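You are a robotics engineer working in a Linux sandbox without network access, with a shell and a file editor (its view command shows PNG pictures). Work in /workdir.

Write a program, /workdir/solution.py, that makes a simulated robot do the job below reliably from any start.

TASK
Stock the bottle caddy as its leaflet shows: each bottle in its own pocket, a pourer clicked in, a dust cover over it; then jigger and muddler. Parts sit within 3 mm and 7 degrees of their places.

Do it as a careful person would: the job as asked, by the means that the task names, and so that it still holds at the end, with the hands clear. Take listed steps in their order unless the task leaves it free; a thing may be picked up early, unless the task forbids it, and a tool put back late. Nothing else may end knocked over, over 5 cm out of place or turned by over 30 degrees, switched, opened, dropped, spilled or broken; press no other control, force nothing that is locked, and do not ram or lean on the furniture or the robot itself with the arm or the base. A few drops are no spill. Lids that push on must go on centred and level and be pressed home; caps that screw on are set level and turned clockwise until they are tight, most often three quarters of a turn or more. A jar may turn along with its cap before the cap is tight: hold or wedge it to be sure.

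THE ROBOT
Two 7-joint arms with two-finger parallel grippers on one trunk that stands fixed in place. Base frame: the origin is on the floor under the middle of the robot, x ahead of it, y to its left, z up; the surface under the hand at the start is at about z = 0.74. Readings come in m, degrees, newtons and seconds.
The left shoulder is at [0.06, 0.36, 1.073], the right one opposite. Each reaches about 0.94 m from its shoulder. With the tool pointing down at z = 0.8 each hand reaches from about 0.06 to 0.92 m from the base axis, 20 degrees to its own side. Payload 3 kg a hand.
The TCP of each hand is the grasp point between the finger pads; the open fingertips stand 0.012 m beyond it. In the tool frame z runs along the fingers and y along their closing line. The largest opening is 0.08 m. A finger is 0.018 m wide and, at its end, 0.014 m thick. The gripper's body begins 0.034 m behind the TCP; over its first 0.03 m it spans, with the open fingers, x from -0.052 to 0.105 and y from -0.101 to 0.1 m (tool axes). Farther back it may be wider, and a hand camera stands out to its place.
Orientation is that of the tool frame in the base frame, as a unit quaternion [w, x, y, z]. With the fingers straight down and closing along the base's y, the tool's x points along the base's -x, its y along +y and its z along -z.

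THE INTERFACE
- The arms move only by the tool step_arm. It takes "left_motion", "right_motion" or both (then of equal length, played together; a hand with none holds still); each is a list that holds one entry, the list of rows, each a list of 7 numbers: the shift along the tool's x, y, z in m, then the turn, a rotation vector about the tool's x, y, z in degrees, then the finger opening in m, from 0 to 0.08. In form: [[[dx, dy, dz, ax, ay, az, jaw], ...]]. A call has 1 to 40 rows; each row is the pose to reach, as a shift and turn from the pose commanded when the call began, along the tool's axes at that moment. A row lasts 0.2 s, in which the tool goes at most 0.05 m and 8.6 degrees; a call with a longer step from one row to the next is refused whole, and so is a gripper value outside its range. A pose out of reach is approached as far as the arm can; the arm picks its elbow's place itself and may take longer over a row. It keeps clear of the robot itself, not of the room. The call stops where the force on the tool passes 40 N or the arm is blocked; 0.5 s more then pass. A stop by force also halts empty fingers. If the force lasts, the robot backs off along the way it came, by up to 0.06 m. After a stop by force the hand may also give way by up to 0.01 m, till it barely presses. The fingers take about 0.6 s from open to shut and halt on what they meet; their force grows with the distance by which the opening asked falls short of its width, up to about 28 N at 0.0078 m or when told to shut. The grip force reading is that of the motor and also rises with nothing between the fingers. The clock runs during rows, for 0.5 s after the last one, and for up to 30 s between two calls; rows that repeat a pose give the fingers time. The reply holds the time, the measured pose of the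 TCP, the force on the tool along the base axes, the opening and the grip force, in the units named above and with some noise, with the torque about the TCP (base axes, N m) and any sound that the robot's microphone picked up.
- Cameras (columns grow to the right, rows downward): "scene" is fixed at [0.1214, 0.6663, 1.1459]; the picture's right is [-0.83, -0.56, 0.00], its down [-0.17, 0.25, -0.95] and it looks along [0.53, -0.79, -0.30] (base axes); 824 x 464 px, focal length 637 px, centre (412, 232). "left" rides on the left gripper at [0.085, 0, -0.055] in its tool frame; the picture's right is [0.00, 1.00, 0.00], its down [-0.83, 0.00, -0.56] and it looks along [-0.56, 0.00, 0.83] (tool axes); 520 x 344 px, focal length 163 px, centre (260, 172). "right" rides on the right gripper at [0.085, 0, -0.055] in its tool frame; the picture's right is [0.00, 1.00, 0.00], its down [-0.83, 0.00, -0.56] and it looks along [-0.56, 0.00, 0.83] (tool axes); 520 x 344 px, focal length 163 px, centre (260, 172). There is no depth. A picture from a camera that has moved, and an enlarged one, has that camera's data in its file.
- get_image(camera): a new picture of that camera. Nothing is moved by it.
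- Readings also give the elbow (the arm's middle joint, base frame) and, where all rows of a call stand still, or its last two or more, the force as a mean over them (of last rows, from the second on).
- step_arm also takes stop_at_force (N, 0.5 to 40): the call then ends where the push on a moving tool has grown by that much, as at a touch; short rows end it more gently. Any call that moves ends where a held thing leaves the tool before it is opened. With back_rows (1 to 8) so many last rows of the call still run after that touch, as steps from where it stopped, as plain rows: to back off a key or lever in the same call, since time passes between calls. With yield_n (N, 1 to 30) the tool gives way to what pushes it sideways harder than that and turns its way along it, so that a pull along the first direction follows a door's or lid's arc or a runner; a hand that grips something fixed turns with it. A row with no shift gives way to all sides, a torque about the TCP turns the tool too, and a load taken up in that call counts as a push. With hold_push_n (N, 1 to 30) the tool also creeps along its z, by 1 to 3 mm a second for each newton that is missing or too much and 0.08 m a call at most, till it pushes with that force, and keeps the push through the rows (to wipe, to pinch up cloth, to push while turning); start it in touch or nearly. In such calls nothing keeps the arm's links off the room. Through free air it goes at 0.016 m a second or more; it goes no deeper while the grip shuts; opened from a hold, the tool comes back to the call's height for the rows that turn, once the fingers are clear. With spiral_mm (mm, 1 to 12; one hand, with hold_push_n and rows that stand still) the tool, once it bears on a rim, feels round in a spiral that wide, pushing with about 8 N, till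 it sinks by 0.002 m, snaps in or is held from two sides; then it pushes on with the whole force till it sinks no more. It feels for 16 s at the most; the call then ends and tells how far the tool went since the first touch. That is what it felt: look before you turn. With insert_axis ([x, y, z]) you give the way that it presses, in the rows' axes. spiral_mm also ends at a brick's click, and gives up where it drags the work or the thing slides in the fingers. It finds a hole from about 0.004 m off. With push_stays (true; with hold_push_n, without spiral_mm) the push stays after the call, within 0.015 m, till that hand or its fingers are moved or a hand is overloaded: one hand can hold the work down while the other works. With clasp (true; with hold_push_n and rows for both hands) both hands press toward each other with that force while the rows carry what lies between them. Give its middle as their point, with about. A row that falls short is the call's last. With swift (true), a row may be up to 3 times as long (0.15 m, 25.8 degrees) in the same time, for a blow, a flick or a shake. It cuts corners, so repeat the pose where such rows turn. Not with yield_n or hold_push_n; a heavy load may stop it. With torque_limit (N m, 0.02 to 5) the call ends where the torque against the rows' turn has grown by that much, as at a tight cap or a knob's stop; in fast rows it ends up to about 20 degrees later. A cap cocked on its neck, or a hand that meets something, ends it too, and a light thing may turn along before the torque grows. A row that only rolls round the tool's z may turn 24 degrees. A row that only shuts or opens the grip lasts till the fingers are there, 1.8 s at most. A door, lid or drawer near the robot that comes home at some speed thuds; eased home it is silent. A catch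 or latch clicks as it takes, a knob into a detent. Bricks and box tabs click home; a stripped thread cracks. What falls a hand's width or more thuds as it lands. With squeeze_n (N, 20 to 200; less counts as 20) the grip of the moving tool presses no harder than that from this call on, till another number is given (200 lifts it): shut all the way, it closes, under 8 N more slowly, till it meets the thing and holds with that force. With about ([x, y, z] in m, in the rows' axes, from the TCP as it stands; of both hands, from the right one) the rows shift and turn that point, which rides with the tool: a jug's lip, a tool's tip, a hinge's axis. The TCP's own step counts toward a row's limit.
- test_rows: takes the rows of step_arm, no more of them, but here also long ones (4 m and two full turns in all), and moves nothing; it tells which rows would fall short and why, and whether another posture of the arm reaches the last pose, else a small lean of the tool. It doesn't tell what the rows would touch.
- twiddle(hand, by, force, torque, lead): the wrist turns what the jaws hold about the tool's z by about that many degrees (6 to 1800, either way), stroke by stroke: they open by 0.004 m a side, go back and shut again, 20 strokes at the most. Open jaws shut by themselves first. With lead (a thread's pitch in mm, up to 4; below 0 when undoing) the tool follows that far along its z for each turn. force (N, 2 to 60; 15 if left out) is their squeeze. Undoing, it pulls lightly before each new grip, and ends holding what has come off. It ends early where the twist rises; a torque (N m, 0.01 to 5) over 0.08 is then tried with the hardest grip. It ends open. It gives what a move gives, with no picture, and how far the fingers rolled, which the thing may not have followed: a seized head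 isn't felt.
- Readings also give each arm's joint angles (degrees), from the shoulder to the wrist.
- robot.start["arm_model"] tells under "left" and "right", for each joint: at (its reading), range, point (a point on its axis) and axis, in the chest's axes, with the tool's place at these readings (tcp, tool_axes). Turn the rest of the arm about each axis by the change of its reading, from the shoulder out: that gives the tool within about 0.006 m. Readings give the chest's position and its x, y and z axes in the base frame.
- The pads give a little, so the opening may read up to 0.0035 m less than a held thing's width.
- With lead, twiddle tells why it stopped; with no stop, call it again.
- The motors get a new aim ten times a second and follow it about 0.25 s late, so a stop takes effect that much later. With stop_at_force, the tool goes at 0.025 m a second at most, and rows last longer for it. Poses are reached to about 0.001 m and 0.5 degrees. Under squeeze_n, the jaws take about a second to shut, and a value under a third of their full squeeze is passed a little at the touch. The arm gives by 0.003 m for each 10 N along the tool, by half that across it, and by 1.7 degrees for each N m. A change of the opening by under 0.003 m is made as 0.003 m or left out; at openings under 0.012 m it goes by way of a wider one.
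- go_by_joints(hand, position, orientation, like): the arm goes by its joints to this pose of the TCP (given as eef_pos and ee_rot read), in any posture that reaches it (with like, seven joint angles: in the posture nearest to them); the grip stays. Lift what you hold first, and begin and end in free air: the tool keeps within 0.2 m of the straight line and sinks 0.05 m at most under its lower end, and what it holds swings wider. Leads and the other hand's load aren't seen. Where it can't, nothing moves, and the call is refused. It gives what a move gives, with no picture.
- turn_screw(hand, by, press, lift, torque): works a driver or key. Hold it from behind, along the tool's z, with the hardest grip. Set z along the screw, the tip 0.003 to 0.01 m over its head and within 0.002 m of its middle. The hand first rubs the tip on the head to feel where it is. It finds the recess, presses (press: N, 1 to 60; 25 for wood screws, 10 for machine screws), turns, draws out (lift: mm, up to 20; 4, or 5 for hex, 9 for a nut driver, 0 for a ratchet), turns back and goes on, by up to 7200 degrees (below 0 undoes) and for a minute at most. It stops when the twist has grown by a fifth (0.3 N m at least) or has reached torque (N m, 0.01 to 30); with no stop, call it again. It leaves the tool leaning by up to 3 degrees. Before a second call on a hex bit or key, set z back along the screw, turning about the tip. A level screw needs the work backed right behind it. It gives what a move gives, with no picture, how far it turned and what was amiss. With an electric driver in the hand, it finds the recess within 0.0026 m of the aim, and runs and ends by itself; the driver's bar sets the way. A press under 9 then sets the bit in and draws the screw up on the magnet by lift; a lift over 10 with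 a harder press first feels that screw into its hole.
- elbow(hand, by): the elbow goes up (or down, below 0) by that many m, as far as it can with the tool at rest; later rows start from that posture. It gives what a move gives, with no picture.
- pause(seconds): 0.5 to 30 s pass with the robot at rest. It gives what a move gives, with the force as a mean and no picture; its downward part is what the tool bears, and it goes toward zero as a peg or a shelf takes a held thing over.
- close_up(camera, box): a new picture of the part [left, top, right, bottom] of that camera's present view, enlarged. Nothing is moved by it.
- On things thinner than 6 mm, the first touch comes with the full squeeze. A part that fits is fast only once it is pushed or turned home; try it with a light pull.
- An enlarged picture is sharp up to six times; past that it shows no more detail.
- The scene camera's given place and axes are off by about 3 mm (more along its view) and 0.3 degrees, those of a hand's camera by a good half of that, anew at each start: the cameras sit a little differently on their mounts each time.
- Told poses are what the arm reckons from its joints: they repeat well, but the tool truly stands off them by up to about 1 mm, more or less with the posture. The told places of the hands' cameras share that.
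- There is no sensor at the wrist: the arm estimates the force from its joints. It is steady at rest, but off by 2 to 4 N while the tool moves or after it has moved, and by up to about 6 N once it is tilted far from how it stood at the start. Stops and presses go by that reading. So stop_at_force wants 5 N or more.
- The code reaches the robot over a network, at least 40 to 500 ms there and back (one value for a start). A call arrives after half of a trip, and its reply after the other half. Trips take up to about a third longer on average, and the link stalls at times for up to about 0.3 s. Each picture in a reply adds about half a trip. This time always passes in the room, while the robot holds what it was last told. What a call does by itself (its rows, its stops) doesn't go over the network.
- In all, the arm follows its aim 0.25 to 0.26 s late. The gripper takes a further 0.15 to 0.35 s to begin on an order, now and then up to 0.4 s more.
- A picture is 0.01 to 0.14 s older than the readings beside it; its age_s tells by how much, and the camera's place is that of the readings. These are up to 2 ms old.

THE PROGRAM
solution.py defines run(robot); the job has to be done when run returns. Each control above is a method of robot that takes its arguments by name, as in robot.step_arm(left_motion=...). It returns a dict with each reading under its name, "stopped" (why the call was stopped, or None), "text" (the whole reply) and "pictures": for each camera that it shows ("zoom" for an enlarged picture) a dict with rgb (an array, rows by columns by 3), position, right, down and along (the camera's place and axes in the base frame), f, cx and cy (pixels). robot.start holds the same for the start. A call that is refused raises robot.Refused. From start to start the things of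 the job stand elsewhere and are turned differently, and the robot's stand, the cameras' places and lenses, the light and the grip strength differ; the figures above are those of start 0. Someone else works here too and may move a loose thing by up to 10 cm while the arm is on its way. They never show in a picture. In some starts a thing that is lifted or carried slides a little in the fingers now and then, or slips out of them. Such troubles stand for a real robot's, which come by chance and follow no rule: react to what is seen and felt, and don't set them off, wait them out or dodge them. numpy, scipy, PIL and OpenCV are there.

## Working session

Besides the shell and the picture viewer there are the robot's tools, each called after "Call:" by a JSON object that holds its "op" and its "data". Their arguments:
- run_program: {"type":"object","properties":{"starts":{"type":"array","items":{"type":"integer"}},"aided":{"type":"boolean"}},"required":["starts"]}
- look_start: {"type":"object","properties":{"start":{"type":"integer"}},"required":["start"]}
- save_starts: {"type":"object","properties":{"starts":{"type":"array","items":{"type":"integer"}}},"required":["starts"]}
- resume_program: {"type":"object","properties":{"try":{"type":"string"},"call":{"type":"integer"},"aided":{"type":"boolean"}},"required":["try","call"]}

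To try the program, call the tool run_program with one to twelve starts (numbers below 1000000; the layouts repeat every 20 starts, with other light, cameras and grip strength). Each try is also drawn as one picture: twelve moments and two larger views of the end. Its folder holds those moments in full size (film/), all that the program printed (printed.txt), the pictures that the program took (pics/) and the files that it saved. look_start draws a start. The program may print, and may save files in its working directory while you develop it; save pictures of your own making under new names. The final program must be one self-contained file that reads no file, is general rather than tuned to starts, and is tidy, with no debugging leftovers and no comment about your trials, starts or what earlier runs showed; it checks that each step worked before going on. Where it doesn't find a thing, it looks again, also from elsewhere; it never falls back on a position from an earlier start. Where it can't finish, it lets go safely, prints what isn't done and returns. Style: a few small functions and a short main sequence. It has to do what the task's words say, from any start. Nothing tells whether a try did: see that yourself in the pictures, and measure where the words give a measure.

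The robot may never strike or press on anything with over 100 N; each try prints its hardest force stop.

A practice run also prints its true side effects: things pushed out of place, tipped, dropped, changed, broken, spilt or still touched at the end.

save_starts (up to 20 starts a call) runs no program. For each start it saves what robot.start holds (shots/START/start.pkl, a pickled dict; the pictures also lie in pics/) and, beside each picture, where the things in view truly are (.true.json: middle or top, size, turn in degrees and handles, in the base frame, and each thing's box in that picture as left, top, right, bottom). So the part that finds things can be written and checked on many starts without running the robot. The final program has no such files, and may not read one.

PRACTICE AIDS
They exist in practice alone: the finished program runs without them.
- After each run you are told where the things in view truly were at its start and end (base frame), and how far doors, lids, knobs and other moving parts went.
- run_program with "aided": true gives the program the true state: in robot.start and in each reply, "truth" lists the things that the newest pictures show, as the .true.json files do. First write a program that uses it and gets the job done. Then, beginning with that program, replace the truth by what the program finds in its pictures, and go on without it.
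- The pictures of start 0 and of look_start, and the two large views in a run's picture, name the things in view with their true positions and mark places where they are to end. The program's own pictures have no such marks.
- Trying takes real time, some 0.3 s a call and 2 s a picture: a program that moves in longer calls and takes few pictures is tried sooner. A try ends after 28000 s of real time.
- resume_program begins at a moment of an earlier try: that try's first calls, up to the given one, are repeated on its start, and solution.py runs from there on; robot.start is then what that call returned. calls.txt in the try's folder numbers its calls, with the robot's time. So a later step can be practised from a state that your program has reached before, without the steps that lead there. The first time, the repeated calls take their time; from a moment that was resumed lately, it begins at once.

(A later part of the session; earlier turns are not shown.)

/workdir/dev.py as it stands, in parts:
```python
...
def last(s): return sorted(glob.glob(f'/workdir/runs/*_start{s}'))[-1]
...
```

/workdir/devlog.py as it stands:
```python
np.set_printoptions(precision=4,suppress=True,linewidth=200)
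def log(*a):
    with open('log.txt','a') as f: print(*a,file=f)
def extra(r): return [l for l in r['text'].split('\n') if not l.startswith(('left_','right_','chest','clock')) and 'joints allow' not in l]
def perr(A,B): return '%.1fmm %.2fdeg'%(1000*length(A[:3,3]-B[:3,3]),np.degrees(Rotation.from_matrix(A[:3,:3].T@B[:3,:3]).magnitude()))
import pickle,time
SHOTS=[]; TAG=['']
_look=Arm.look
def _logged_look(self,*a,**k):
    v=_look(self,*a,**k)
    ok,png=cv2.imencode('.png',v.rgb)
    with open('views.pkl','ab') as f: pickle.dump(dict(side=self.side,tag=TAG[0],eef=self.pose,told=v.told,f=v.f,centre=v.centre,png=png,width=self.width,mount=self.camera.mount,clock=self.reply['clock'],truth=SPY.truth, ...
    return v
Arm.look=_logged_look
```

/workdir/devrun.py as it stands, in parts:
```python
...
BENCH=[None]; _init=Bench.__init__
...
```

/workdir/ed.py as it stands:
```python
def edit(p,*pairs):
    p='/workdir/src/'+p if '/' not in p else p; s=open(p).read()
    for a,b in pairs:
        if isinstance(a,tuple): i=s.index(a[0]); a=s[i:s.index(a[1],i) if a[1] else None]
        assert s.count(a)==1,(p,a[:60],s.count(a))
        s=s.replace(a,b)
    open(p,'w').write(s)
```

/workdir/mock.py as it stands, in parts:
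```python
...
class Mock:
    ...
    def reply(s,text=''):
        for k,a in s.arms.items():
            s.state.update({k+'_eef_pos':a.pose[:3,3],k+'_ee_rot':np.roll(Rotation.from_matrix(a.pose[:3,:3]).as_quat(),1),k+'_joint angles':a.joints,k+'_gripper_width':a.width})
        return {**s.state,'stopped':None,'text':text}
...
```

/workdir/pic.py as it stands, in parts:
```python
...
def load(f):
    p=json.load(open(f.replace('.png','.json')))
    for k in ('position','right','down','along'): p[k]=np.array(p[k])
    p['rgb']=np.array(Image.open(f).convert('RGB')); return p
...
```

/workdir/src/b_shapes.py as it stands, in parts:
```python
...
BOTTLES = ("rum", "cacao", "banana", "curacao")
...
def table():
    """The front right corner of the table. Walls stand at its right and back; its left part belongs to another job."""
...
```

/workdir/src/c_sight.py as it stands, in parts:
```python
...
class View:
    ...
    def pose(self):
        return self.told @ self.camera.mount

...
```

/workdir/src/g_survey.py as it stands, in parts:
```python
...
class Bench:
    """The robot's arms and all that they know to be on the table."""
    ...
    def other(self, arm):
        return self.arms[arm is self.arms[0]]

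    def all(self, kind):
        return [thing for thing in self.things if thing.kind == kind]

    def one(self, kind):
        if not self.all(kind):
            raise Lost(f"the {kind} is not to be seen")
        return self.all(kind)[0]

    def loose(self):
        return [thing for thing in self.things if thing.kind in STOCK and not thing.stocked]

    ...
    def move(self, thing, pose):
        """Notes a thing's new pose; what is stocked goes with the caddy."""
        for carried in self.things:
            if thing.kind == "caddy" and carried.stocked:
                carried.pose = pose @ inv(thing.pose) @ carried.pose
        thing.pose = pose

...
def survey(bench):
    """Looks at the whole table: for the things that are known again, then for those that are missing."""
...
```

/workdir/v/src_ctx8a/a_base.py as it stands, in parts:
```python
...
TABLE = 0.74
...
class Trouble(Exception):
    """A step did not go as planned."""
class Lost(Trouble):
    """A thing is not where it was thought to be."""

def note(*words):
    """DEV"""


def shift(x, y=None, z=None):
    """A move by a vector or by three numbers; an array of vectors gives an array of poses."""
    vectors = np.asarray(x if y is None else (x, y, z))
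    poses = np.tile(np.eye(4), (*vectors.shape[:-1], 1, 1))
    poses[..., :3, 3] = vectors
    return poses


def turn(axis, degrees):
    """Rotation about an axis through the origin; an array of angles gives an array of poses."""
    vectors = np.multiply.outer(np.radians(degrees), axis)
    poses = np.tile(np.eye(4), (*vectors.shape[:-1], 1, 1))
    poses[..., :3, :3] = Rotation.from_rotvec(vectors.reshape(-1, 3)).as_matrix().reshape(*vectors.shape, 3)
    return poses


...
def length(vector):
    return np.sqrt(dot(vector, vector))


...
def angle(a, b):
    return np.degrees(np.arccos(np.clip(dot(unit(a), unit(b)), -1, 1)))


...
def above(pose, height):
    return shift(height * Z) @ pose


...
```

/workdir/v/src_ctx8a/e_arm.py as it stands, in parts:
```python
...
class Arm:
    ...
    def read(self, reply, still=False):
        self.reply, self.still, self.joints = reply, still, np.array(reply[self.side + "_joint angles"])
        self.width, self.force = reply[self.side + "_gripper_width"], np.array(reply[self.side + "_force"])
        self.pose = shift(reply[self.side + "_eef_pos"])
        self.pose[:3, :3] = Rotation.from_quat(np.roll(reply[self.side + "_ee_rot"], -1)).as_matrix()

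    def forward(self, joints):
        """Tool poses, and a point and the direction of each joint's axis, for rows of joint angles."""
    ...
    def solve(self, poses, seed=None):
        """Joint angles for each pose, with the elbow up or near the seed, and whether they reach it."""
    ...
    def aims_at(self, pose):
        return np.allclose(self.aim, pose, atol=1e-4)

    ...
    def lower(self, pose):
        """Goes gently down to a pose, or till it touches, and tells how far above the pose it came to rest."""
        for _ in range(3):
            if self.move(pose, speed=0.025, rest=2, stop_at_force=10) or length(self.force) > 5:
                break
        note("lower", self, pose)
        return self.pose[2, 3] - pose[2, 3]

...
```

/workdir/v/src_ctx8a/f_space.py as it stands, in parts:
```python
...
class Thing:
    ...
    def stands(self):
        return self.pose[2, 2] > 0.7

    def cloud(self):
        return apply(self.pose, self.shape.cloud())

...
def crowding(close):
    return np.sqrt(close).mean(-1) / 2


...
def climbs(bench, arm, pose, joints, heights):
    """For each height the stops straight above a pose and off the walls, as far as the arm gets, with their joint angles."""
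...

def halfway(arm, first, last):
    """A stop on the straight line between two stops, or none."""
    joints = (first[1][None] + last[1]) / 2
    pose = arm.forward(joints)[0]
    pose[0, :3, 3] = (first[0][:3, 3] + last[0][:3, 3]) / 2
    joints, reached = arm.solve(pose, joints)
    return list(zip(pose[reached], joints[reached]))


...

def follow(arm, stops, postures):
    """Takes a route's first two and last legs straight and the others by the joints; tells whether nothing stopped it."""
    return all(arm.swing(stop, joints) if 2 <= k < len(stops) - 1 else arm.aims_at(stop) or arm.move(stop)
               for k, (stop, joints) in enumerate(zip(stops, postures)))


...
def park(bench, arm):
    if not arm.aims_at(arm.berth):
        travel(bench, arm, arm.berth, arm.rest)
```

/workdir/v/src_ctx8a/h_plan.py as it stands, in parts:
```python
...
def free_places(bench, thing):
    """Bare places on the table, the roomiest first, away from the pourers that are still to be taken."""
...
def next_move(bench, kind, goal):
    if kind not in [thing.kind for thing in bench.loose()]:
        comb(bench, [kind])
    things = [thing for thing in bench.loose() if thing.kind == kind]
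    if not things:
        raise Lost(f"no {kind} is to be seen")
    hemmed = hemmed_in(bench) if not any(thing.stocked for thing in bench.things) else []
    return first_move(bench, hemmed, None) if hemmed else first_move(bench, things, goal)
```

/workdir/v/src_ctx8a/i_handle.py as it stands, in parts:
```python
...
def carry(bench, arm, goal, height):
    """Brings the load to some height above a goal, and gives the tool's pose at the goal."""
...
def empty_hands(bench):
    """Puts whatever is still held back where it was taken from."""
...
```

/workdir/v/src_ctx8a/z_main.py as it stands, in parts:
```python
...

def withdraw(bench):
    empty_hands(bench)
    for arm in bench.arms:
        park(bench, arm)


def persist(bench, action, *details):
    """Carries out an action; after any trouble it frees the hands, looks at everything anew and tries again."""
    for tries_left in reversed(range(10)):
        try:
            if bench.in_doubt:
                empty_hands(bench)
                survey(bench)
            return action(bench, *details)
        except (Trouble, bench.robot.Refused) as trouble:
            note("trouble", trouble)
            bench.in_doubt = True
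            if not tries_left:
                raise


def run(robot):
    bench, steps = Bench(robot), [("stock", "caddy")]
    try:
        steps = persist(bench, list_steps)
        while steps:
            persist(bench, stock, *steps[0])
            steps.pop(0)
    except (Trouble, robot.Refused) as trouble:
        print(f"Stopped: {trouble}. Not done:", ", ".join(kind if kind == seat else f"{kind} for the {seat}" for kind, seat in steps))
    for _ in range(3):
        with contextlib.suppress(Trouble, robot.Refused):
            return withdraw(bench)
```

View /workdir/v/a.png

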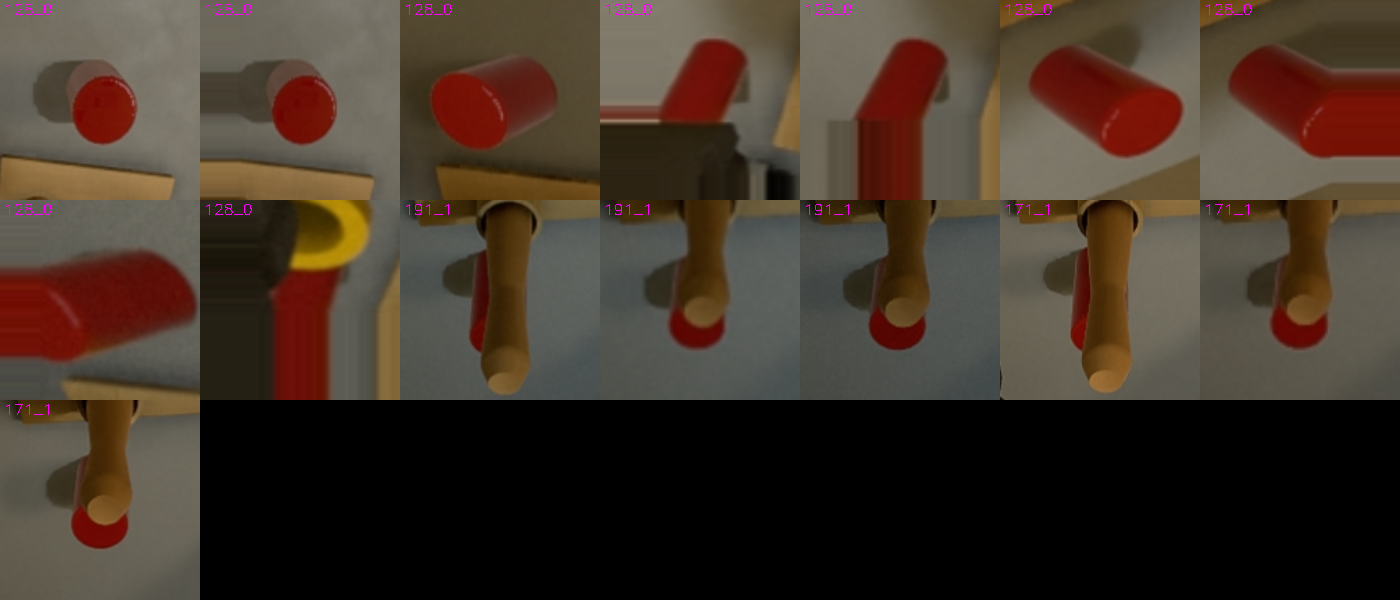

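```bash
cd /workdir && cat mock.py hook1.py
```

```text
"""python3 mock.py [layouts] : runs the whole program on a kinematic mock, perception stubbed"""
import sys,glob,os
for f in sorted(glob.glob('/workdir/src/[a-z]_*.py'))+['devlog.py','devrun.py']: exec(compile(open(f).read(),f,'exec'))
Arm.look=_look
VERBOSE=len(sys.argv)>2; LINES=[]
def log(*a):
    LINES.append(' '.join(map(str,a)))
    if VERBOSE: print(*a,flush=True)
def swinglog(a,q):
    T=a.forward(np.linspace(a.joints,q,30))[0][:,:3,3]; u=unit(T[-1]-T[0]); d=T-T[0]
    if VERBOSE: print('     swing',a.side[0],(q-a.joints).round(0),'off %.2f sink %.2f'%(length(d-np.outer(d@u,u)).max(),min(T[0,2],T[-1,2])-T[:,2].min()),T[-1].round(2))
class Mock:
    class Refused(Exception): pass
    def __init__(s,n):
        s.start=pickle.load(open(f'/workdir/shots/{n}/start.pkl','rb')); s.state=dict(s.start); s.arms={k:Arm(s,k) for k in('left','right')}; s.snap=False
    def reply(s,text=''):
        for k,a in s.arms.items():
            s.state.update({k+'_eef_pos':a.pose[:3,3],k+'_ee_rot':np.roll(Rotation.from_matrix(a.pose[:3,:3]).as_quat(),1),k+'_joint angles':a.joints,k+'_gripper_width':a.width})
        return {**s.state,'stopped':None,'text':text}
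    def go_by_joints(s,hand,position,orientation,like):
        a=s.arms[hand]; swinglog(a,np.array(like)); a.pose=shift(position); a.pose[:3,:3]=Rotation.from_quat(np.roll(orientation,-1)).as_matrix(); a.joints=np.array(like); return s.reply()
    def step_arm(s,**k):
        side='left' if 'left_motion' in k else 'right'; a=s.arms[side]; rows=np.array(k[side+'_motion'][0]); P=a.pose
        d=np.diff(np.r_[np.zeros((1,7)),rows],axis=0); assert len(rows)<=40 and length(d[:,:3]).max()<=.05 and length(d[:,3:6]).max()<=8.6
        for r in (rows[len(rows)//2],rows[-1]):
            a.pose=P@shift(r[:3])@turn(r[3:6],1); q,ok=a.solve(a.pose[None],a.joints); a.joints=q[0]
        if not ok[0] and k.get('stop_at_force',0)<30: log('SHORT',side,a.pose[:3,3].round(3),q[0].round(0))
        a.width=rows[-1,6] or WIDTH[0]
        if k.get('stop_at_force',0)>30: return s.reply('heard: snap')
        return s.reply()
    def pause(s,seconds): return s.reply()
    def pic(s,camera):
        T=s.arms[camera].pose@s.arms[camera].lens.told
        return dict(rgb=np.random.randint(0,255,(34,52,3),np.uint8),f=16,cx=26,cy=17,right=T[:3,0],down=T[:3,1],along=T[:3,2],position=T[:3,3])
    def get_image(s,camera): return {'pictures':{camera:s.pic(camera)}}
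    def close_up(s,camera,box): return {'pictures':{'zoom':s.pic(camera)}}
WIDTH=[0]; _close=close_on
def close_on(arm,pose,grip,*a): WIDTH[0]=grip.width; return _close(arm,pose,grip,*a)
def fit(shape,pose,*a,**k): return pose
def score(*a): return .2
def likeness(*a): return .2
def likeliest(shape,poses,*a): poses=poses.reshape(-1,4,4); return poses[len(poses)//2][None][:0 if len(a)>1 else 1]
def search(shape,poses,views,*a,**k): poses=poses.reshape(-1,4,4); return [(.2,poses[len(poses)//2])]
def agreement(e,shape,poses,views): return np.ones(len(poses))
def empty_hands(b):
    if b.in_doubt and b.things: raise KeyboardInterrupt
def survey(b):
    b.in_doubt=False; b.things=[Thing(k,P) for k,P in pickle.load(open(f'v/things{N}.pkl','rb'))]; b.arms[0].set_berth(max(b.corner[1]+.17,-.5))
_see=see_spout; _work=work_spout; RNG=np.random.default_rng(1)
def see_spout(b,spout,bottle):
    _see(b,spout,bottle); spout.err=getattr(spout,'err',RNG.uniform(-180,180))
    spout.pose=shift(spout.pose[:3,3])@turn(Z,np.degrees(np.arctan2(*b.one('caddy').pose[1::-1,0]))-90-spout.err); return spout.err
_pinch=plan_pinch
def plan_pinch(b,spout,w): o=_pinch(b,spout,w); spout.err-=o[-1]; return o
if 'HOOK' in os.environ: exec(open(os.environ['HOOK']).read())
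for N in eval(sys.argv[1]):
    LINES.clear(); out=''
    try: run(Mock(N))
    except KeyboardInterrupt: pass
    for l in LINES:
        w=l.split()
        if l[0]=='#': out+=(' '+w[3][:2] if w[2]=='STOCK' else ' (%s%s)'%(w[3][:3],w[-2]))+w[-4][0].upper()+w[-3][4:-2]
        elif w[0]=='pinch': out+=',%s%.0f'%(w[1][0],float(w[2]))
        elif w[0] in('EXC','END','SHORT','trouble'): out+=' '+l[-200:]
    print(N,out,flush=True)
_travel=travel
def travel(bench,arm,pose,joints):
    try: _travel(bench,arm,pose,joints)
    except Trouble:
        print('FAIL',arm.side,'from',arm.aim[:3,3].round(2),arm.joints.round(0),'to',pose[:3,3].round(2),joints.round(0),'tilt %.0f>%.0f'%(angle(arm.aim[:3,2],-Z),angle(pose[:3,2],-Z)),bench.corner)
        space=bench.space(arm,arm.load); n=0
        for stops,postures in routes(bench,arm,pose,joints):
            n+=1
            if n%5!=1: continue
            path=np.concatenate([np.linspace(a,b,3+int(abs(b-a).max()/1.5)) for a,b in zip(postures,postures[1:])])
            B=arm.body(path); H=space.heights(B)
            bad=H[...,0]>B[...,2]; i=np.argmax(bad.sum(1)); j=np.flatnonzero(bad[i])
            nl=arm.links(path[:1]).shape[1]
            print('   h%.2f v%d worst@%d/%d n%d'%(stops[0][2,3],len(stops)-4,i,len(path),len(j)),'links' if j[0]<nl else 'hand',B[i,j].mean(0).round(2),'H%.2f'%H[i,j,-1].max())
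        print('   routes',n); raise
_next=next_move
def next_move(bench,kind,goal):
    t0=time.time()
    try: return _next(bench,kind,goal)
    except Trouble:
        pickle.dump(([(t.kind,t.pose,t.stocked) for t in bench.things],kind,goal),open(f'v/stuck{N}.pkl','wb')); raise
    finally:
        if time.time()-t0>25: print('  slow',N,kind,round(time.time()-t0))
_risk=risk; RISKS=[]
def risk(*a): RISKS.append(_risk(*a)); return RISKS[-1]
_tr2=travel
def travel(bench,arm,pose,joints):
    if pose is not arm.berth: park(bench,bench.other(arm))
    RISKS.clear(); _tr2(bench,arm,pose,joints)
    if min(RISKS)>.6: print('  risk',N,'%.1f'%min(RISKS),arm.side,pose[:3,3].round(2))
```

```bash
cd /workdir && python3 - <<'E'
from ed import edit
edit('f_space.py',
 (('def halfway(','def follow('),'''def between(arm, first, last, count):
    """Some stops on the straight line between two stops, as far as the arm reaches them."""
    joints = np.linspace(first[1], last[1], count + 2)[1:-1]
    poses = arm.forward(joints)[0]
    poses[:, :3, 3] = np.linspace(first[0][:3, 3], last[0][:3, 3], count + 2)[1:-1]
    joints, reached = arm.solve(poses, joints)
    return list(zip(poses[reached], joints[reached]))


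def routes(bench, arm, pose, joints):
    """Ways to a pose, the lowest first: straight up and off the walls, across by the joints, and in again."""
    heights = np.arange(min(arm.aim[2, 3], pose[2, 3], 1.2), 1.25, 0.03)
    ups, downs = list(climbs(bench, arm, arm.aim, arm.joints, heights)), list(climbs(bench, arm, pose, joints, heights))
    for vias in (0, 1, 3, "berth"):
        for up, down in zip(ups, downs):
            middle = [(arm.berth, arm.rest)] if vias == "berth" else between(arm, up[1], down[1], vias) if vias else []
            yield list(zip(*up, *middle, *down[::-1]))


def risk(arm, space, floor, front, postures):
    """How closely a route skims things and walls, or how far it swings under a floor or takes the load past a front line.

    It is infinite if the route meets anything."""
    legs = [np.linspace(a, b, 3 + int(abs(b - a).max() / 1.5)) for a, b in zip(postures, postures[1:])]
    body, swing = arm.body(np.concatenate(legs)), slice(len(legs[0]), -len(legs[-1]))
    heights = space.heights(body)
    close, tall = heights > body[..., 2:], heights > 1.1
    if close[..., 0].sum(1).max() > close[0, :, 0].sum():
        return np.inf
    return (4 * crowding((close & ~tall).sum(1).max(0)) + crowding((close & tall).sum(1)[swing].max(0))
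            + 30 * max(0, floor - body[swing, :, 2].min()) + 12 * max(0, front - arm.forward(np.concatenate(legs))[0][:, 0, 3].min()))


def travel(bench, arm, pose, joints):
    """Brings the tool to a pose in free air: clear of all that is known, higher than what may be moved, a load over the table."""
    if pose is not arm.berth:
        park(bench, bench.other(arm))
    space, least = bench.space(arm, arm.load), np.inf
    floor = 0.02 + max((thing.cloud()[:, 2].max() for thing in bench.loose() if thing is not arm.load), default=TABLE)
    front = min(bench.one("table").pose[0, 3] + 0.1, arm.aim[0, 3], pose[0, 3]) if arm.load else -1
    for route in routes(bench, arm, pose, joints):
        value = risk(arm, space, floor, front, route[1])
        if value < least - 0.3:
            least, (stops, postures) = value, route
        if least <= 0.3:
            break
    if least == np.inf:
        raise Trouble(f"no free way for the {arm.side} arm")
    if not follow(arm, stops, postures) or not (arm.aims_at(pose) or arm.lower(pose) < 0.006):
        raise Trouble(f"the {arm.side} arm was stopped on its way: {arm.reply['stopped']}")


'''))
s=open('hook1.py').read()
s+='''
_follow=follow
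def follow(arm,stops,postures):
    if arm.load:
        q=np.concatenate([np.linspace(a,b,15) for a,b in zip(postures,postures[1:])]); T=arm.forward(q)[0][:,:3,3]; f=BENCH[0].one('table').pose[0,3]
        STAT.append((arm.load.kind[:2],T[:,0].min()-f,min(T[0,0],T[-1,0])-f,T[:,2].max(),length(np.diff(T,axis=0)).sum(),len(stops)-4))
    return _follow(arm,stops,postures)
STAT=[]; _wd=withdraw
def withdraw(b):
    print('   off:',*['%s%.2f/%.2f'%s[:3] for s in STAT if s[1]<min(s[2],.1)-.02],'| top %.2f mean %.2f len %.2f vias'%(max(s[3] for s in STAT),np.mean([s[3] for s in STAT]),np.mean([s[4] for s in STAT])),[s[5] for s in STAT if s[5]]); STAT.clear(); return _wd(b)
'''
open('hook1.py','w').write(s)
E
export OMP_NUM_THREADS=1 OPENBLAS_NUM_THREADS=1; HOOK=hook1.py timeout 560 python3 mock.py "[1,7,2,15]" > o1.txt 2>&1 & HOOK=hook1.py timeout 560 python3 mock.py "[8,11,19,4]" > o2.txt 2>&1; wait; cat o1.txt o2.txt | cut -c1-330
```

```text
  risk 1 3.4 right [ 0.83 -0.05  1.01]
   off: | top 1.16 mean 1.07 len 0.39 vias []
1  baR0 cuR0 caR0 ruL1 poR5,r30,r45 poR7,r45,r30,r30 (mudw22)R3 (pouw25++)R14 poR2,r0,r15 (pouw19)R19 poR3,r0,r0 coR2 coR1 coR1 coR1 jiR0 muR0 END calls 668 clock 0.0 real 103 MB 232
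   off: | top 1.11 mean 1.05 len 0.37 vias []
7  baR0 caR0 ruL0 (curw25)L3 cuR0 poR3,r15,l15 (pouw19)R9 poL2,r0,r0 (pouw30)R17 poL2,r0,r0 (pouw39+)R11 poR2,r0,r0 coL1 coR1 coR1 coR1 jiR0 muR0 END calls 679 clock 0.0 real 84 MB 234
   off: | top 1.12 mean 1.06 len 0.34 vias []
2  baR0 caR0 ruL0 cuR0 poR4,r0,r0 poR5,l0,r0 (pouw25)R8 poL2,r0,r0 (pouw39)R10 poR3,r0,r0 coL1 coR1 coR1 coR3 jiR0 muR0 END calls 617 clock 0.0 real 50 MB 266
  risk 15 2.2 right [ 0.44 -0.24  0.86]
  risk 15 3.2 right [ 0.58 -0.02  0.98]
   off: | top 1.15 mean 1.07 len 0.36 vias [1]
15  caR0 cuR0 baR0 ruL0 poR7,r0,r0 (pouw29)R12 poR2,r0,r0 (pouw39++)R17 poR2,r0,r0 (mudw22)R3 (pouw39+)R13 poR2,r0 coR1 coL1 coR2 coR2 jiR0 muL0 END calls 648 clock 0.0 real 74 MB 298
  slow 8 pourer 27
  risk 8 3.3 right [ 0.84 -0.13  1.01]
  risk 8 12.5 right [ 0.8  -0.2   1.05]
   off: | top 1.15 mean 1.06 len 0.33 vias []
8  baR0 caR0 cuR0 (rumw25)L9 ruL1 poR2,r45,r45 (pouw39)R15 poL4,r45,r30,r30 (pouw29++)R19 poR3,r15 SHORT right [ 0.841 -0.201  0.99 ] [ 18.  64.  -8.  34.  -7.  87. -87.],r45,r30 (mudw22)R3 (pouw29)R12 poR2,r15,r15 coR2 coR2 coR1 coR4 jiR0 muR0 END calls 754 clock 0.0 real 102 MB 220
   off: | top 1.13 mean 1.06 len 0.33 vias []
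11  ruR0 cuR0 caR0 baR0 (pouw29)L9 poL2,r0,r0 (pouw25)R10 poR3,r0,r0 (pouw39)R11 poL4,r0,r0 (pouw39)R12 poR3,r15,r0 coL1 coR1 coR1 coR1 jiR0 muR0 END calls 665 clock 0.0 real 90 MB 233
   off: | top 1.13 mean 1.06 len 0.33 vias [1]
19  caR0 cuL0 ruL0 baR0 (pouw39)R9 poL2,r0,r0 (pouw39)R13 poL3,r15,r0 (pouw39++)R20 poR3,r0,r0 (pouw32++)R23 poR3,r0,r0 coR1 coR1 coR2 coR3 jiL0 muR0 END calls 674 clock 0.0 real 78 MB 276
   off: | top 1.15 mean 1.06 len 0.31 vias []
4  cuL0 ruR0 baL0 caL0 poR2,r0,r0 poR6,r0,r0 (pouw25)R9 poR2,r0,r0 (pouw29)R11 poR2,r0,r0 coL1 coR1 coR1 coR2 jiR0 muR0 END calls 604 clock 0.0 real 55 MB 309
```

```bash
cd /workdir && cat > hook2.py <<'E'
exec(open('hook1.py').read())
_tr3=travel
def travel(bench,arm,pose,joints):
    a0,q0=arm.aim,arm.joints; space=bench.space(arm,arm.load)
    _tr3(bench,arm,pose,joints)
    if min(RISKS)>2:
        B=arm.body(np.array([q0,joints])); cl=(space.heights(B)>B[...,2:])
        print('    from',a0[:3,3].round(3),'tilt%.0f'%angle(a0[:3,2],-Z),'to tilt%.0f'%angle(pose[:3,2],-Z),q0.round(0),joints.round(0),'close start/end',cl.sum(1).tolist(),'load',arm.load and arm.load.kind,'risks',np.round(sorted(RISKS)[:3],1),TAG[0])
E
export OMP_NUM_THREADS=1 OPENBLAS_NUM_THREADS=1; HOOK=hook2.py timeout 560 python3 mock.py "[8,3,17]" > o1.txt 2>&1 & HOOK=hook2.py timeout 560 python3 mock.py "[15,14,16,18]" > o2.txt 2>&1; wait; cat o1.txt o2.txt | cut -c1-330
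```

```text
  risk 8 3.3 right [ 0.84 -0.13  1.01]
    from [ 0.841 -0.132  0.989] tilt45 to tilt30 [-15.  80.  75.  37. -28.  79. -80.] [  8.  48.   6.  61.  26.  59. -75.] close start/end [[0, 0, 4, 22], [0, 0, 0, 0]] load None risks [3.3 3.3 3.3] lower
  risk 8 12.5 right [ 0.8  -0.2   1.05]
    from [ 0.841 -0.201  0.99 ] tilt15 to tilt0 [ 18.  64.  -8.  34.  -7.  87. -87.] [ 12.  43.   0.  57.   0.  79. -78.] close start/end [[13, 26, 47, 88], [0, 0, 0, 0]] load None risks [12.5 12.5 12.5] closed
   off: | top 1.15 mean 1.06 len 0.33 vias []
8  baR0 caR0 cuR0 (rumw25)L9 ruL1 poR2,r45,r45 (pouw39)R15 poL4,r45,r30,r30 (pouw29++)R19 poR3,r15 SHORT right [ 0.841 -0.201  0.99 ] [ 18.  64.  -8.  34.  -7.  87. -87.],r45,r30 (mudw22)R3 (pouw29)R12 poR2,r15,r15 coR2 coR2 coR1 coR4 jiR0 muR0 END calls 754 clock 0.0 real 93 MB 220
   off: | top 1.14 mean 1.06 len 0.37 vias []
3  ruR0 cuR0 caR0 baR0 poR5,r0,r0 (pouw39)R12 poL2,r0,r0 (pouw39)R12 poL2,r0,r0 (pouw9+)R18 poL3,r15,r0 coR1 coR1 coR1 coR2 jiR0 muR0 END calls 649 clock 0.0 real 61 MB 264
   off: | top 1.22 mean 1.07 len 0.36 vias []
17  caR0 ruL0 cuR0 baR0 poL3,r0,r0 (pouw25)R9 poR2,r15,r0 (pouw19)R10 poL2,r0,r0 (pouw39)R12 poR2,r0,r0 coL1 coR1 coR4 coR1 jiL0 muR0 END calls 654 clock 0.0 real 64 MB 289
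  risk 15 2.2 right [ 0.44 -0.24  0.86]
    from [ 0.3   -0.379  1.15 ] tilt0 to tilt15 [ -5. -61.   0. 154.   0.  86.  -5.] [ -8.  26.  17. 159. -15. -14. -32.] close start/end [[0, 0, 0, 0], [0, 1, 45, 139]] load None risks [2.2 2.2 2.2] plan
  risk 15 3.2 right [ 0.58 -0.02  0.98]
    from [ 0.435 -0.238  0.802] tilt15 to tilt75 [-26.  17.  40. 162.   9.  -7. -50.] [  50.   23.   -5.  123. -106.   60.  -33.] close start/end [[0, 0, 0, 0], [276, 300, 363, 397]] load pourer risks [3.2 3.5 3.6] lower
   off: | top 1.15 mean 1.07 len 0.36 vias [1]
15  caR0 cuR0 baR0 ruL0 poR7,r0,r0 (pouw29)R12 poR2,r15,r0 (pouw39++)R17 poR2,r0,r0 (mudw22)R3 (pouw39+)R13 poR2,r0,r0 coR1 coL1 coR2 coR2 jiR0 muL0 END calls 668 clock 0.0 real 72 MB 231
   off: | top 1.13 mean 1.03 len 0.32 vias [1]
14  (pouw19)R10 SHORT right [ 0.333 -0.481  0.86 ] [ -23.   -9.   -3.  164.    7.   39. -167.] cuR0 SHORT right [ 0.333 -0.481  0.86 ] [ -23.   -9.   -2.  164.    7.   39. -167.] caL0 ruR0 baR0 poR2,r0,r0 poR3,r0,r0 (pouw29)R15 poR2,r0,r0 (mudw22)R3 (pouw39+)R14 poR3,r0,r0 coL1 coL1 coL2 coR3 jiL0 muR2 SHORT right [ 0.448 -0.335
   off: | top 1.16 mean 1.06 len 0.36 vias []
16  caR0 ruL0 baR0 cuL1 (pouw19)L9 poL2,r15,r0 (pouw29)R11 poL2,r0,r0 (pouw29)R11 poR2,r0,r0 (pouw39)R12 poL2,r0,r0 coR1 coR1 coR1 coR1 jiR0 muR0 END calls 672 clock 0.0 real 98 MB 266
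  risk 18 4.4 right [ 0.78 -0.02  0.99]
    from [ 0.737 -0.024  1.048] tilt0 to tilt0 [26. 43. -0. 59.  0. 79. 56.] [ 25.  58.  -0.  47.  -0.  75. -54.] close start/end [[0, 0, 0, 0], [0, 20, 54, 167]] load None risks [4.4 4.4 4.4] pinch
  risk 18 4.5 right [ 0.74 -0.02  1.05]
    from [ 0.777 -0.024  0.99 ] tilt0 to tilt0 [ 34.  60. -22.  40.  19.  83. 106.] [26. 43. -0. 59.  0. 79. 86.] close start/end [[0, 0, 10, 34], [0, 0, 0, 0]] load None risks [4.5 4.5 4.5] closed
  slow 18 pourer 33
   off: | top 1.16 mean 1.05 len 0.34 vias []
18  caR0 baR0 cuR0 ruL0 poL4,r0,r15 (pouw39)R12 poR2,r0,r0 (mudw22)R4 poR6,r0,r0 (pouw25++)R17 poR3,r0 coR1 coR1 coR1 coR1 jiR0 muL0 END calls 611 clock 0.0 real 98 MB 278
```

```bash
cd /workdir && python3 - <<'E'
from ed import edit
edit('a_base.py',('''def note(''','''class Missing(Lost):
    """A thing is not to be seen anywhere on the table."""


def note('''))
edit('h_plan.py',('raise Lost(f"no {kind} is to be seen")','raise Missing(f"no {kind} is to be seen")'))
edit('g_survey.py',('raise Lost(f"the {kind} is not to be seen")','raise Missing(f"the {kind} is not to be seen")'))
edit('z_main.py',(('def persist(',None),'''def persist(bench, action, *details):
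    """Carries out an action; after any trouble it frees the hands, looks at everything anew and tries again."""
    patience = 12
    while True:
        try:
            if bench.in_doubt:
                empty_hands(bench)
                survey(bench)
            return action(bench, *details)
        except (Trouble, bench.robot.Refused) as trouble:
            note("trouble", trouble)
            bench.in_doubt, patience = True, patience - (4 if isinstance(trouble, Missing) else 1)
            if patience <= 0:
                raise


def run(robot):
    bench, steps = Bench(robot), []
    try:
        steps = persist(bench, list_steps)
        while steps:
            persist(bench, stock, *steps[0])
            steps.pop(0)
    except (Trouble, robot.Refused) as trouble:
        rest = ", ".join(kind if kind == seat else f"{kind} for the {seat}" for kind, seat in steps)
        print(f"Stopped: {trouble}. Not done: {rest or 'the whole job'}.")
    withdraw(bench)
'''),
(('def withdraw(','def persist('),'''def withdraw(bench):
    """Frees the hands and brings them clear."""
    for _ in range(3):
        with contextlib.suppress(Trouble, bench.robot.Refused):
            empty_hands(bench)
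            for arm in bench.arms:
                park(bench, arm)
            return
    print("Not done: bringing the hands clear.")


'''))
E
cat > probe3.py <<'E'
# dev probe: lets things topple once, to test the recovery
TO_DROP={'cover':2,'jigger':1,'muddler':1}; _take=take; _steps=list_steps
def list_steps(bench):
    steps=_steps(bench); a,b=steps[0][0],steps[1][0]; TO_DROP[b]=1
    return [(a,a),(b,b),('cover',a),('cover',b),('jigger','jigger'),('muddler','muddler')]
def hemmed_in(bench): return []
DROPPED=[0]
def take(bench,way):
    ok=_take(bench,way); arm,thing=way.arm,way.thing
    if ok and TO_DROP.get(thing.kind) and way.goal[2,3]>.75 and thing.stands() and not(thing.kind=='cover' and TO_DROP['cover']==1 and not any(t.stocked for t in bench.all('cover'))):
        TO_DROP[thing.kind]-=1
        for place in itertools.islice(free_places(bench,thing),5):
            try: carry(bench,arm,shift(place),.03); break
            except Trouble: pass
        a=25 if thing.kind in BOTTLES else 35 if thing.kind=='muddler' else 55
        arm.move(arm.aim@turn(Y,a if arm.aim[2,0]<.3 else -a),speed=.05); arm.move(jaw=.08,rest=4); arm.load=None; arm.move(above(arm.aim,.08))
        log('DROPPED',thing.kind,place); raise Lost('dropped')
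    return ok
E
./build.sh devrun.py probe3.py && echo built
```

```text
built
```

Call:
{"op": "run_program", "data": {"starts": [200,202,209,210,213], "aided": true}}

```text
start 200: the program ran to its end; ended at 6656 s after 3813 calls; force stops 1, the hardest at 50 N; side effects: none; picture: runs/030_start200/film.png
truly, at the start (base frame, m): bottle caddy middle [0.592, -0.16, 0.765], turned -90.0 degrees; white rum bottle middle [0.752, 0.222, 0.82], turned 124.0 degrees; dust cover middle [0.462, -0.141, 0.77], turned -12.0 degrees; cacao liqueur bottle middle [0.663, 0.102, 0.82], turned -60.0 degrees; dust cover middle [0.481, -0.298, 0.77], turned -10.0 degrees; banana liqueur bottle middle [0.547, 0.073, 0.82], turned 111.0 degrees; dust cover middle [0.676, -0.505, 0.77], turned -34.0 degrees; blue curacao bottle middle [0.401, -0.04, 0.82], turned 56.0 degrees; dust cover middle [0.406, -0.189, 0.77], turned 71.0 degrees; brass jigger middle [0.432, 0.122, 0.777], turned -76.0 degrees; beech muddler middle [0.6, -0.403, 0.817], turned -82.0 degrees; pourer middle [0.421, -0.529, 0.752], turned 146.0 degrees; pourer middle [0.379, -0.371, 0.752], turned -21.0 degrees; pourer middle [0.387, -0.298, 0.752], turned 168.0 degrees; pourer middle [0.599, -0.521, 0.752], turned -171.0 degrees; pourer drying block middle [0.54, -0.411, 0.76], turned -82.0 degrees
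truly, at the end (base frame, m): bottle caddy middle [0.592, -0.16, 0.765], turned -90.0 degrees; white rum bottle middle [0.752, 0.222, 0.82], turned 124.0 degrees; dust cover middle [0.57, 0.12, 0.756], turned -73.0 degrees; cacao liqueur bottle middle [0.585, 0.051, 0.82], turned -23.0 degrees; dust cover middle [0.63, -0.271, 0.946], turned -10.0 degrees; banana liqueur bottle middle [0.63, -0.197, 0.836], turned -19.0 degrees; dust cover middle [0.629, -0.197, 0.946], turned -4.0 degrees; blue curacao bottle middle [0.629, -0.271, 0.836], turned 56.0 degrees; dust cover middle [0.424, -0.131, 0.756], turned 45.0 degrees; brass jigger middle [0.547, -0.087, 0.793], turned -11.0 degrees; beech muddler middle [0.547, -0.235, 0.824], turned -70.0 degrees; pourer middle [0.421, -0.529, 0.752], turned 146.0 degrees; pourer middle [0.379, -0.371, 0.752], turned -21.0 degrees; pourer middle [0.387, -0.298, 0.752], turned 168.0 degrees; pourer middle [0.599, -0.521, 0.752], turned -171.0 degrees; red nozzle middle [0.44, 0.51, 0.751], turned -90.0 degrees

start 202: the program ran to its end; ended at 1689 s after 1066 calls; force stops 0; side effects: none; picture: runs/030_start202/film.png
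truly, at the start (base frame, m): bottle caddy middle [0.648, -0.097, 0.765], turned -87.0 degrees; white rum bottle middle [0.624, 0.192, 0.82], turned 2.0 degrees; dust cover middle [0.514, -0.084, 0.77], turned -98.0 degrees; cacao liqueur bottle middle [0.505, 0.01, 0.82], turned -61.0 degrees; dust cover middle [0.459, -0.181, 0.77], turned -27.0 degrees; banana liqueur bottle middle [0.47, 0.085, 0.82], turned 82.0 degrees; dust cover middle [0.82, -0.348, 0.77], turned 116.0 degrees; blue curacao bottle middle [0.698, 0.125, 0.82], turned 106.0 degrees; dust cover middle [0.503, -0.258, 0.77], turned -74.0 degrees; brass jigger middle [0.495, 0.212, 0.777], turned -135.0 degrees; beech muddler middle [0.695, -0.365, 0.817], turned -90.0 degrees; pourer middle [0.421, -0.436, 0.752], turned -12.0 degrees; pourer middle [0.429, -0.381, 0.752], turned -64.0 degrees; pourer middle [0.541, -0.328, 0.753], turned -154.0 degrees; pourer middle [0.637, -0.467, 0.752], turned 98.0 degrees; pourer drying block middle [0.635, -0.365, 0.76], turned -90.0 degrees
truly, at the end (base frame, m): bottle caddy middle [0.648, -0.097, 0.765], turned -87.0 degrees; white rum bottle middle [0.481, 0.012, 0.82], turned 2.0 degrees; dust cover middle [0.683, -0.06, 0.946], turned 119.0 degrees; cacao liqueur bottle middle [0.684, -0.059, 0.836], turned 157.0 degrees; dust cover middle [0.459, -0.181, 0.77], turned -27.0 degrees; banana liqueur bottle middle [0.687, -0.133, 0.836], turned 85.0 degrees; dust cover middle [0.409, 0.276, 0.756], turned -50.0 degrees; blue curacao bottle middle [0.698, 0.125, 0.82], turned 106.0 degrees; dust cover middle [0.688, -0.133, 0.946], turned -75.0 degrees; brass jigger middle [0.599, -0.027, 0.793], turned -72.0 degrees; beech muddler middle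 [0.607, -0.174, 0.824], turned -81.0 degrees; pourer middle [0.421, -0.436, 0.752], turned -12.0 degrees; pourer middle [0.429, -0.381, 0.752], turned -64.0 degrees; pourer middle [0.541, -0.328, 0.754], turned -152.0 degrees; pourer middle [0.637, -0.467, 0.752], turned 98.0 degrees; charger sleeve middle [0.5, 0.42, 0.77], turned -90.0 degrees

start 209: the program ran to its end; ended at 1897 s after 950 calls; force stops 0; side effects: none; picture: runs/030_start209/film.png
truly, at the start (base frame, m): bottle caddy middle [0.641, -0.209, 0.765], turned -88.0 degrees; white rum bottle middle [0.529, 0.119, 0.82], turned -129.0 degrees; dust cover middle [0.506, -0.522, 0.77], turned -114.0 degrees; cacao liqueur bottle middle [0.631, 0.142, 0.82], turned 89.0 degrees; dust cover middle [0.516, -0.258, 0.77], turned -7.0 degrees; banana liqueur bottle middle [0.712, 0.148, 0.82], turned 85.0 degrees; dust cover middle [0.565, -0.569, 0.77], turned -162.0 degrees; blue curacao bottle middle [0.634, 0.04, 0.82], turned 10.0 degrees; dust cover middle [0.516, -0.194, 0.77], turned 161.0 degrees; brass jigger middle [0.436, -0.283, 0.777], turned -60.0 degrees; beech muddler middle [0.695, -0.465, 0.817], turned -90.0 degrees; pourer middle [0.48, -0.383, 0.752], turned 54.0 degrees; pourer middle [0.531, -0.396, 0.752], turned 95.0 degrees; pourer middle [0.42, -0.411, 0.752], turned 65.0 degrees; pourer middle [0.715, -0.572, 0.752], turned 121.0 degrees; pourer drying block middle [0.635, -0.465, 0.76], turned -90.0 degrees
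truly, at the end (base frame, m): bottle caddy middle [0.641, -0.209, 0.765], turned -88.0 degrees; white rum bottle middle [0.676, -0.096, 0.836], turned -128.0 degrees; dust cover middle [0.514, 0.029, 0.756], turned -105.0 degrees; cacao liqueur bottle middle [0.677, -0.171, 0.836], turned 86.0 degrees; dust cover middle [0.677, -0.171, 0.946], turned -112.0 degrees; banana liqueur bottle middle [0.712, 0.148, 0.82], turned 85.0 degrees; dust cover middle [0.675, -0.095, 0.946], turned -113.0 degrees; blue curacao bottle middle [0.633, 0.04, 0.82], turned 10.0 degrees; dust cover middle [0.483, -0.507, 0.77], turned 154.0 degrees; brass jigger middle [0.594, -0.136, 0.793], turned -118.0 degrees; beech muddler middle [0.597, -0.283, 0.824], turned 67.0 degrees; pourer middle [0.48, -0.383, 0.752], turned 54.0 degrees; pourer middle [0.531, -0.396, 0.752], turned 95.0 degrees; pourer middle [0.42, -0.411, 0.752], turned 65.0 degrees; pourer middle [0.715, -0.572, 0.752], turned 121.0 degrees; red nozzle middle [0.49, 0.46, 0.751], turned -90.0 degrees

start 210: the program ran to its end; ended at 1390 s after 1030 calls; force stops 0; side effects: none; picture: runs/030_start210/film.png
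truly, at the start (base frame, m): bottle caddy middle [0.692, -0.16, 0.765], turned -90.0 degrees; white rum bottle middle [0.567, 0.042, 0.82], turned 46.0 degrees; dust cover middle [0.479, -0.283, 0.77], turned 92.0 degrees; cacao liqueur bottle middle [0.71, 0.053, 0.82], turned 70.0 degrees; dust cover middle [0.529, -0.459, 0.77], turned 116.0 degrees; banana liqueur bottle middle [0.566, -0.187, 0.82], turned -20.0 degrees; dust cover middle [0.539, -0.089, 0.77], turned 72.0 degrees; blue curacao bottle middle [0.695, 0.168, 0.82], turned 77.0 degrees; dust cover middle [0.652, -0.53, 0.77], turned 151.0 degrees; brass jigger middle [0.572, 0.13, 0.777], turned -68.0 degrees; beech muddler middle [0.744, -0.408, 0.817], turned -78.0 degrees; pourer middle [0.473, -0.523, 0.752], turned 94.0 degrees; pourer middle [0.541, -0.35, 0.752], turned -58.0 degrees; pourer middle [0.738, -0.498, 0.752], turned 143.0 degrees; pourer middle [0.58, -0.277, 0.752], turned 1.0 degrees; cream charger middle [0.6, 0.28, 0.782], turned -90.0 degrees
truly, at the end (base frame, m): bottle caddy middle [0.692, -0.16, 0.765], turned -90.0 degrees; white rum bottle middle [0.729, -0.049, 0.836], turned 39.0 degrees; dust cover middle [0.729, -0.049, 0.946], turned 122.0 degrees; cacao liqueur bottle middle [0.71, 0.053, 0.82], turned 70.0 degrees; dust cover middle [0.73, -0.197, 0.946], turned 116.0 degrees; banana liqueur bottle middle [0.73, -0.198, 0.836], turned -23.0 degrees; dust cover middle [0.536, -0.137, 0.756], turned 90.0 degrees; blue curacao bottle middle [0.695, 0.168, 0.82], turned 77.0 degrees; dust cover middle [0.538, -0.04, 0.756], turned -105.0 degrees; brass jigger middle [0.596, 0.04, 0.759], turned 64.0 degrees; beech muddler middle [0.744, -0.408, 0.817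], turned -78.0 degrees; pourer middle [0.473, -0.523, 0.752], turned 94.0 degrees; pourer middle [0.541, -0.35, 0.752], turned -58.0 degrees; pourer middle [0.738, -0.498, 0.752], turned 143.0 degrees; pourer middle [0.58, -0.277, 0.752], turned 1.0 degrees
Stopped: no way to take the jigger. Not done: jigger, muddler.

start 213: the program ran to its end; ended at 637 s after 344 calls; force stops 0; side effects: none; picture: runs/030_start213/film.png
truly, at the start (base frame, m): bottle caddy middle [0.683, -0.107, 0.765], turned -91.0 degrees; white rum bottle middle [0.617, 0.175, 0.82], turned 14.0 degrees; dust cover middle [0.563, -0.183, 0.77], turned 177.0 degrees; cacao liqueur bottle middle [0.53, 0.18, 0.82], turned -92.0 degrees; dust cover middle [0.542, -0.03, 0.77], turned -179.0 degrees; banana liqueur bottle middle [0.819, 0.202, 0.82], turned -37.0 degrees; dust cover middle [0.537, -0.424, 0.77], turned -144.0 degrees; blue curacao bottle middle [0.534, -0.108, 0.82], turned 22.0 degrees; dust cover middle [0.626, -0.483, 0.77], turned -54.0 degrees; brass jigger middle [0.538, 0.055, 0.777], turned -29.0 degrees; beech muddler middle [0.748, -0.346, 0.817], turned -90.0 degrees; pourer middle [0.462, -0.244, 0.752], turned -49.0 degrees; pourer middle [0.602, -0.294, 0.754], turned -135.0 degrees; pourer middle [0.782, -0.427, 0.75], turned -28.0 degrees; pourer middle [0.463, -0.411, 0.752], turned 88.0 degrees; pourer drying block middle [0.688, -0.346, 0.76], turned -90.0 degrees
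truly, at the end (base frame, m): bottle caddy middle [0.683, -0.107, 0.765], turned -91.0 degrees; white rum bottle middle [0.617, 0.175, 0.82], turned 15.0 degrees; dust cover middle [0.563, -0.183, 0.77], turned 177.0 degrees; cacao liqueur bottle middle [0.722, -0.072, 0.836], turned -94.0 degrees; dust cover middle [0.524, -0.084, 0.756], turned -120.0 degrees; banana liqueur bottle middle [0.819, 0.202, 0.82], turned -37.0 degrees; dust cover middle [0.537, -0.424, 0.77], turned -144.0 degrees; blue curacao bottle middle [0.719, -0.219, 0.836], turned 123.0 degrees; dust cover middle [0.626, -0.483, 0.77], turned -54.0 degrees; brass jigger middle [0.538, 0.055, 0.777], turned -29.0 degrees; beech muddler middle [0.748, -0.346, 0.817], turned -90.0 degrees; pourer middle [0.462, -0.244, 0.752], turned -49.0 degrees; pourer middle [0.602, -0.294, 0.754], turned -135.0 degrees; pourer middle [0.782, -0.427, 0.75], turned -28.0 degrees; pourer middle [0.463, -0.411, 0.752], turned 88.0 degrees; pourer drying block middle [0.688, -0.346, 0.76], turned -90.0 degrees
Stopped: no free way for the right arm. Not done: cover for the cacao, cover for the curacao, jigger, muddler.
Not done: bringing the hands clear.
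```

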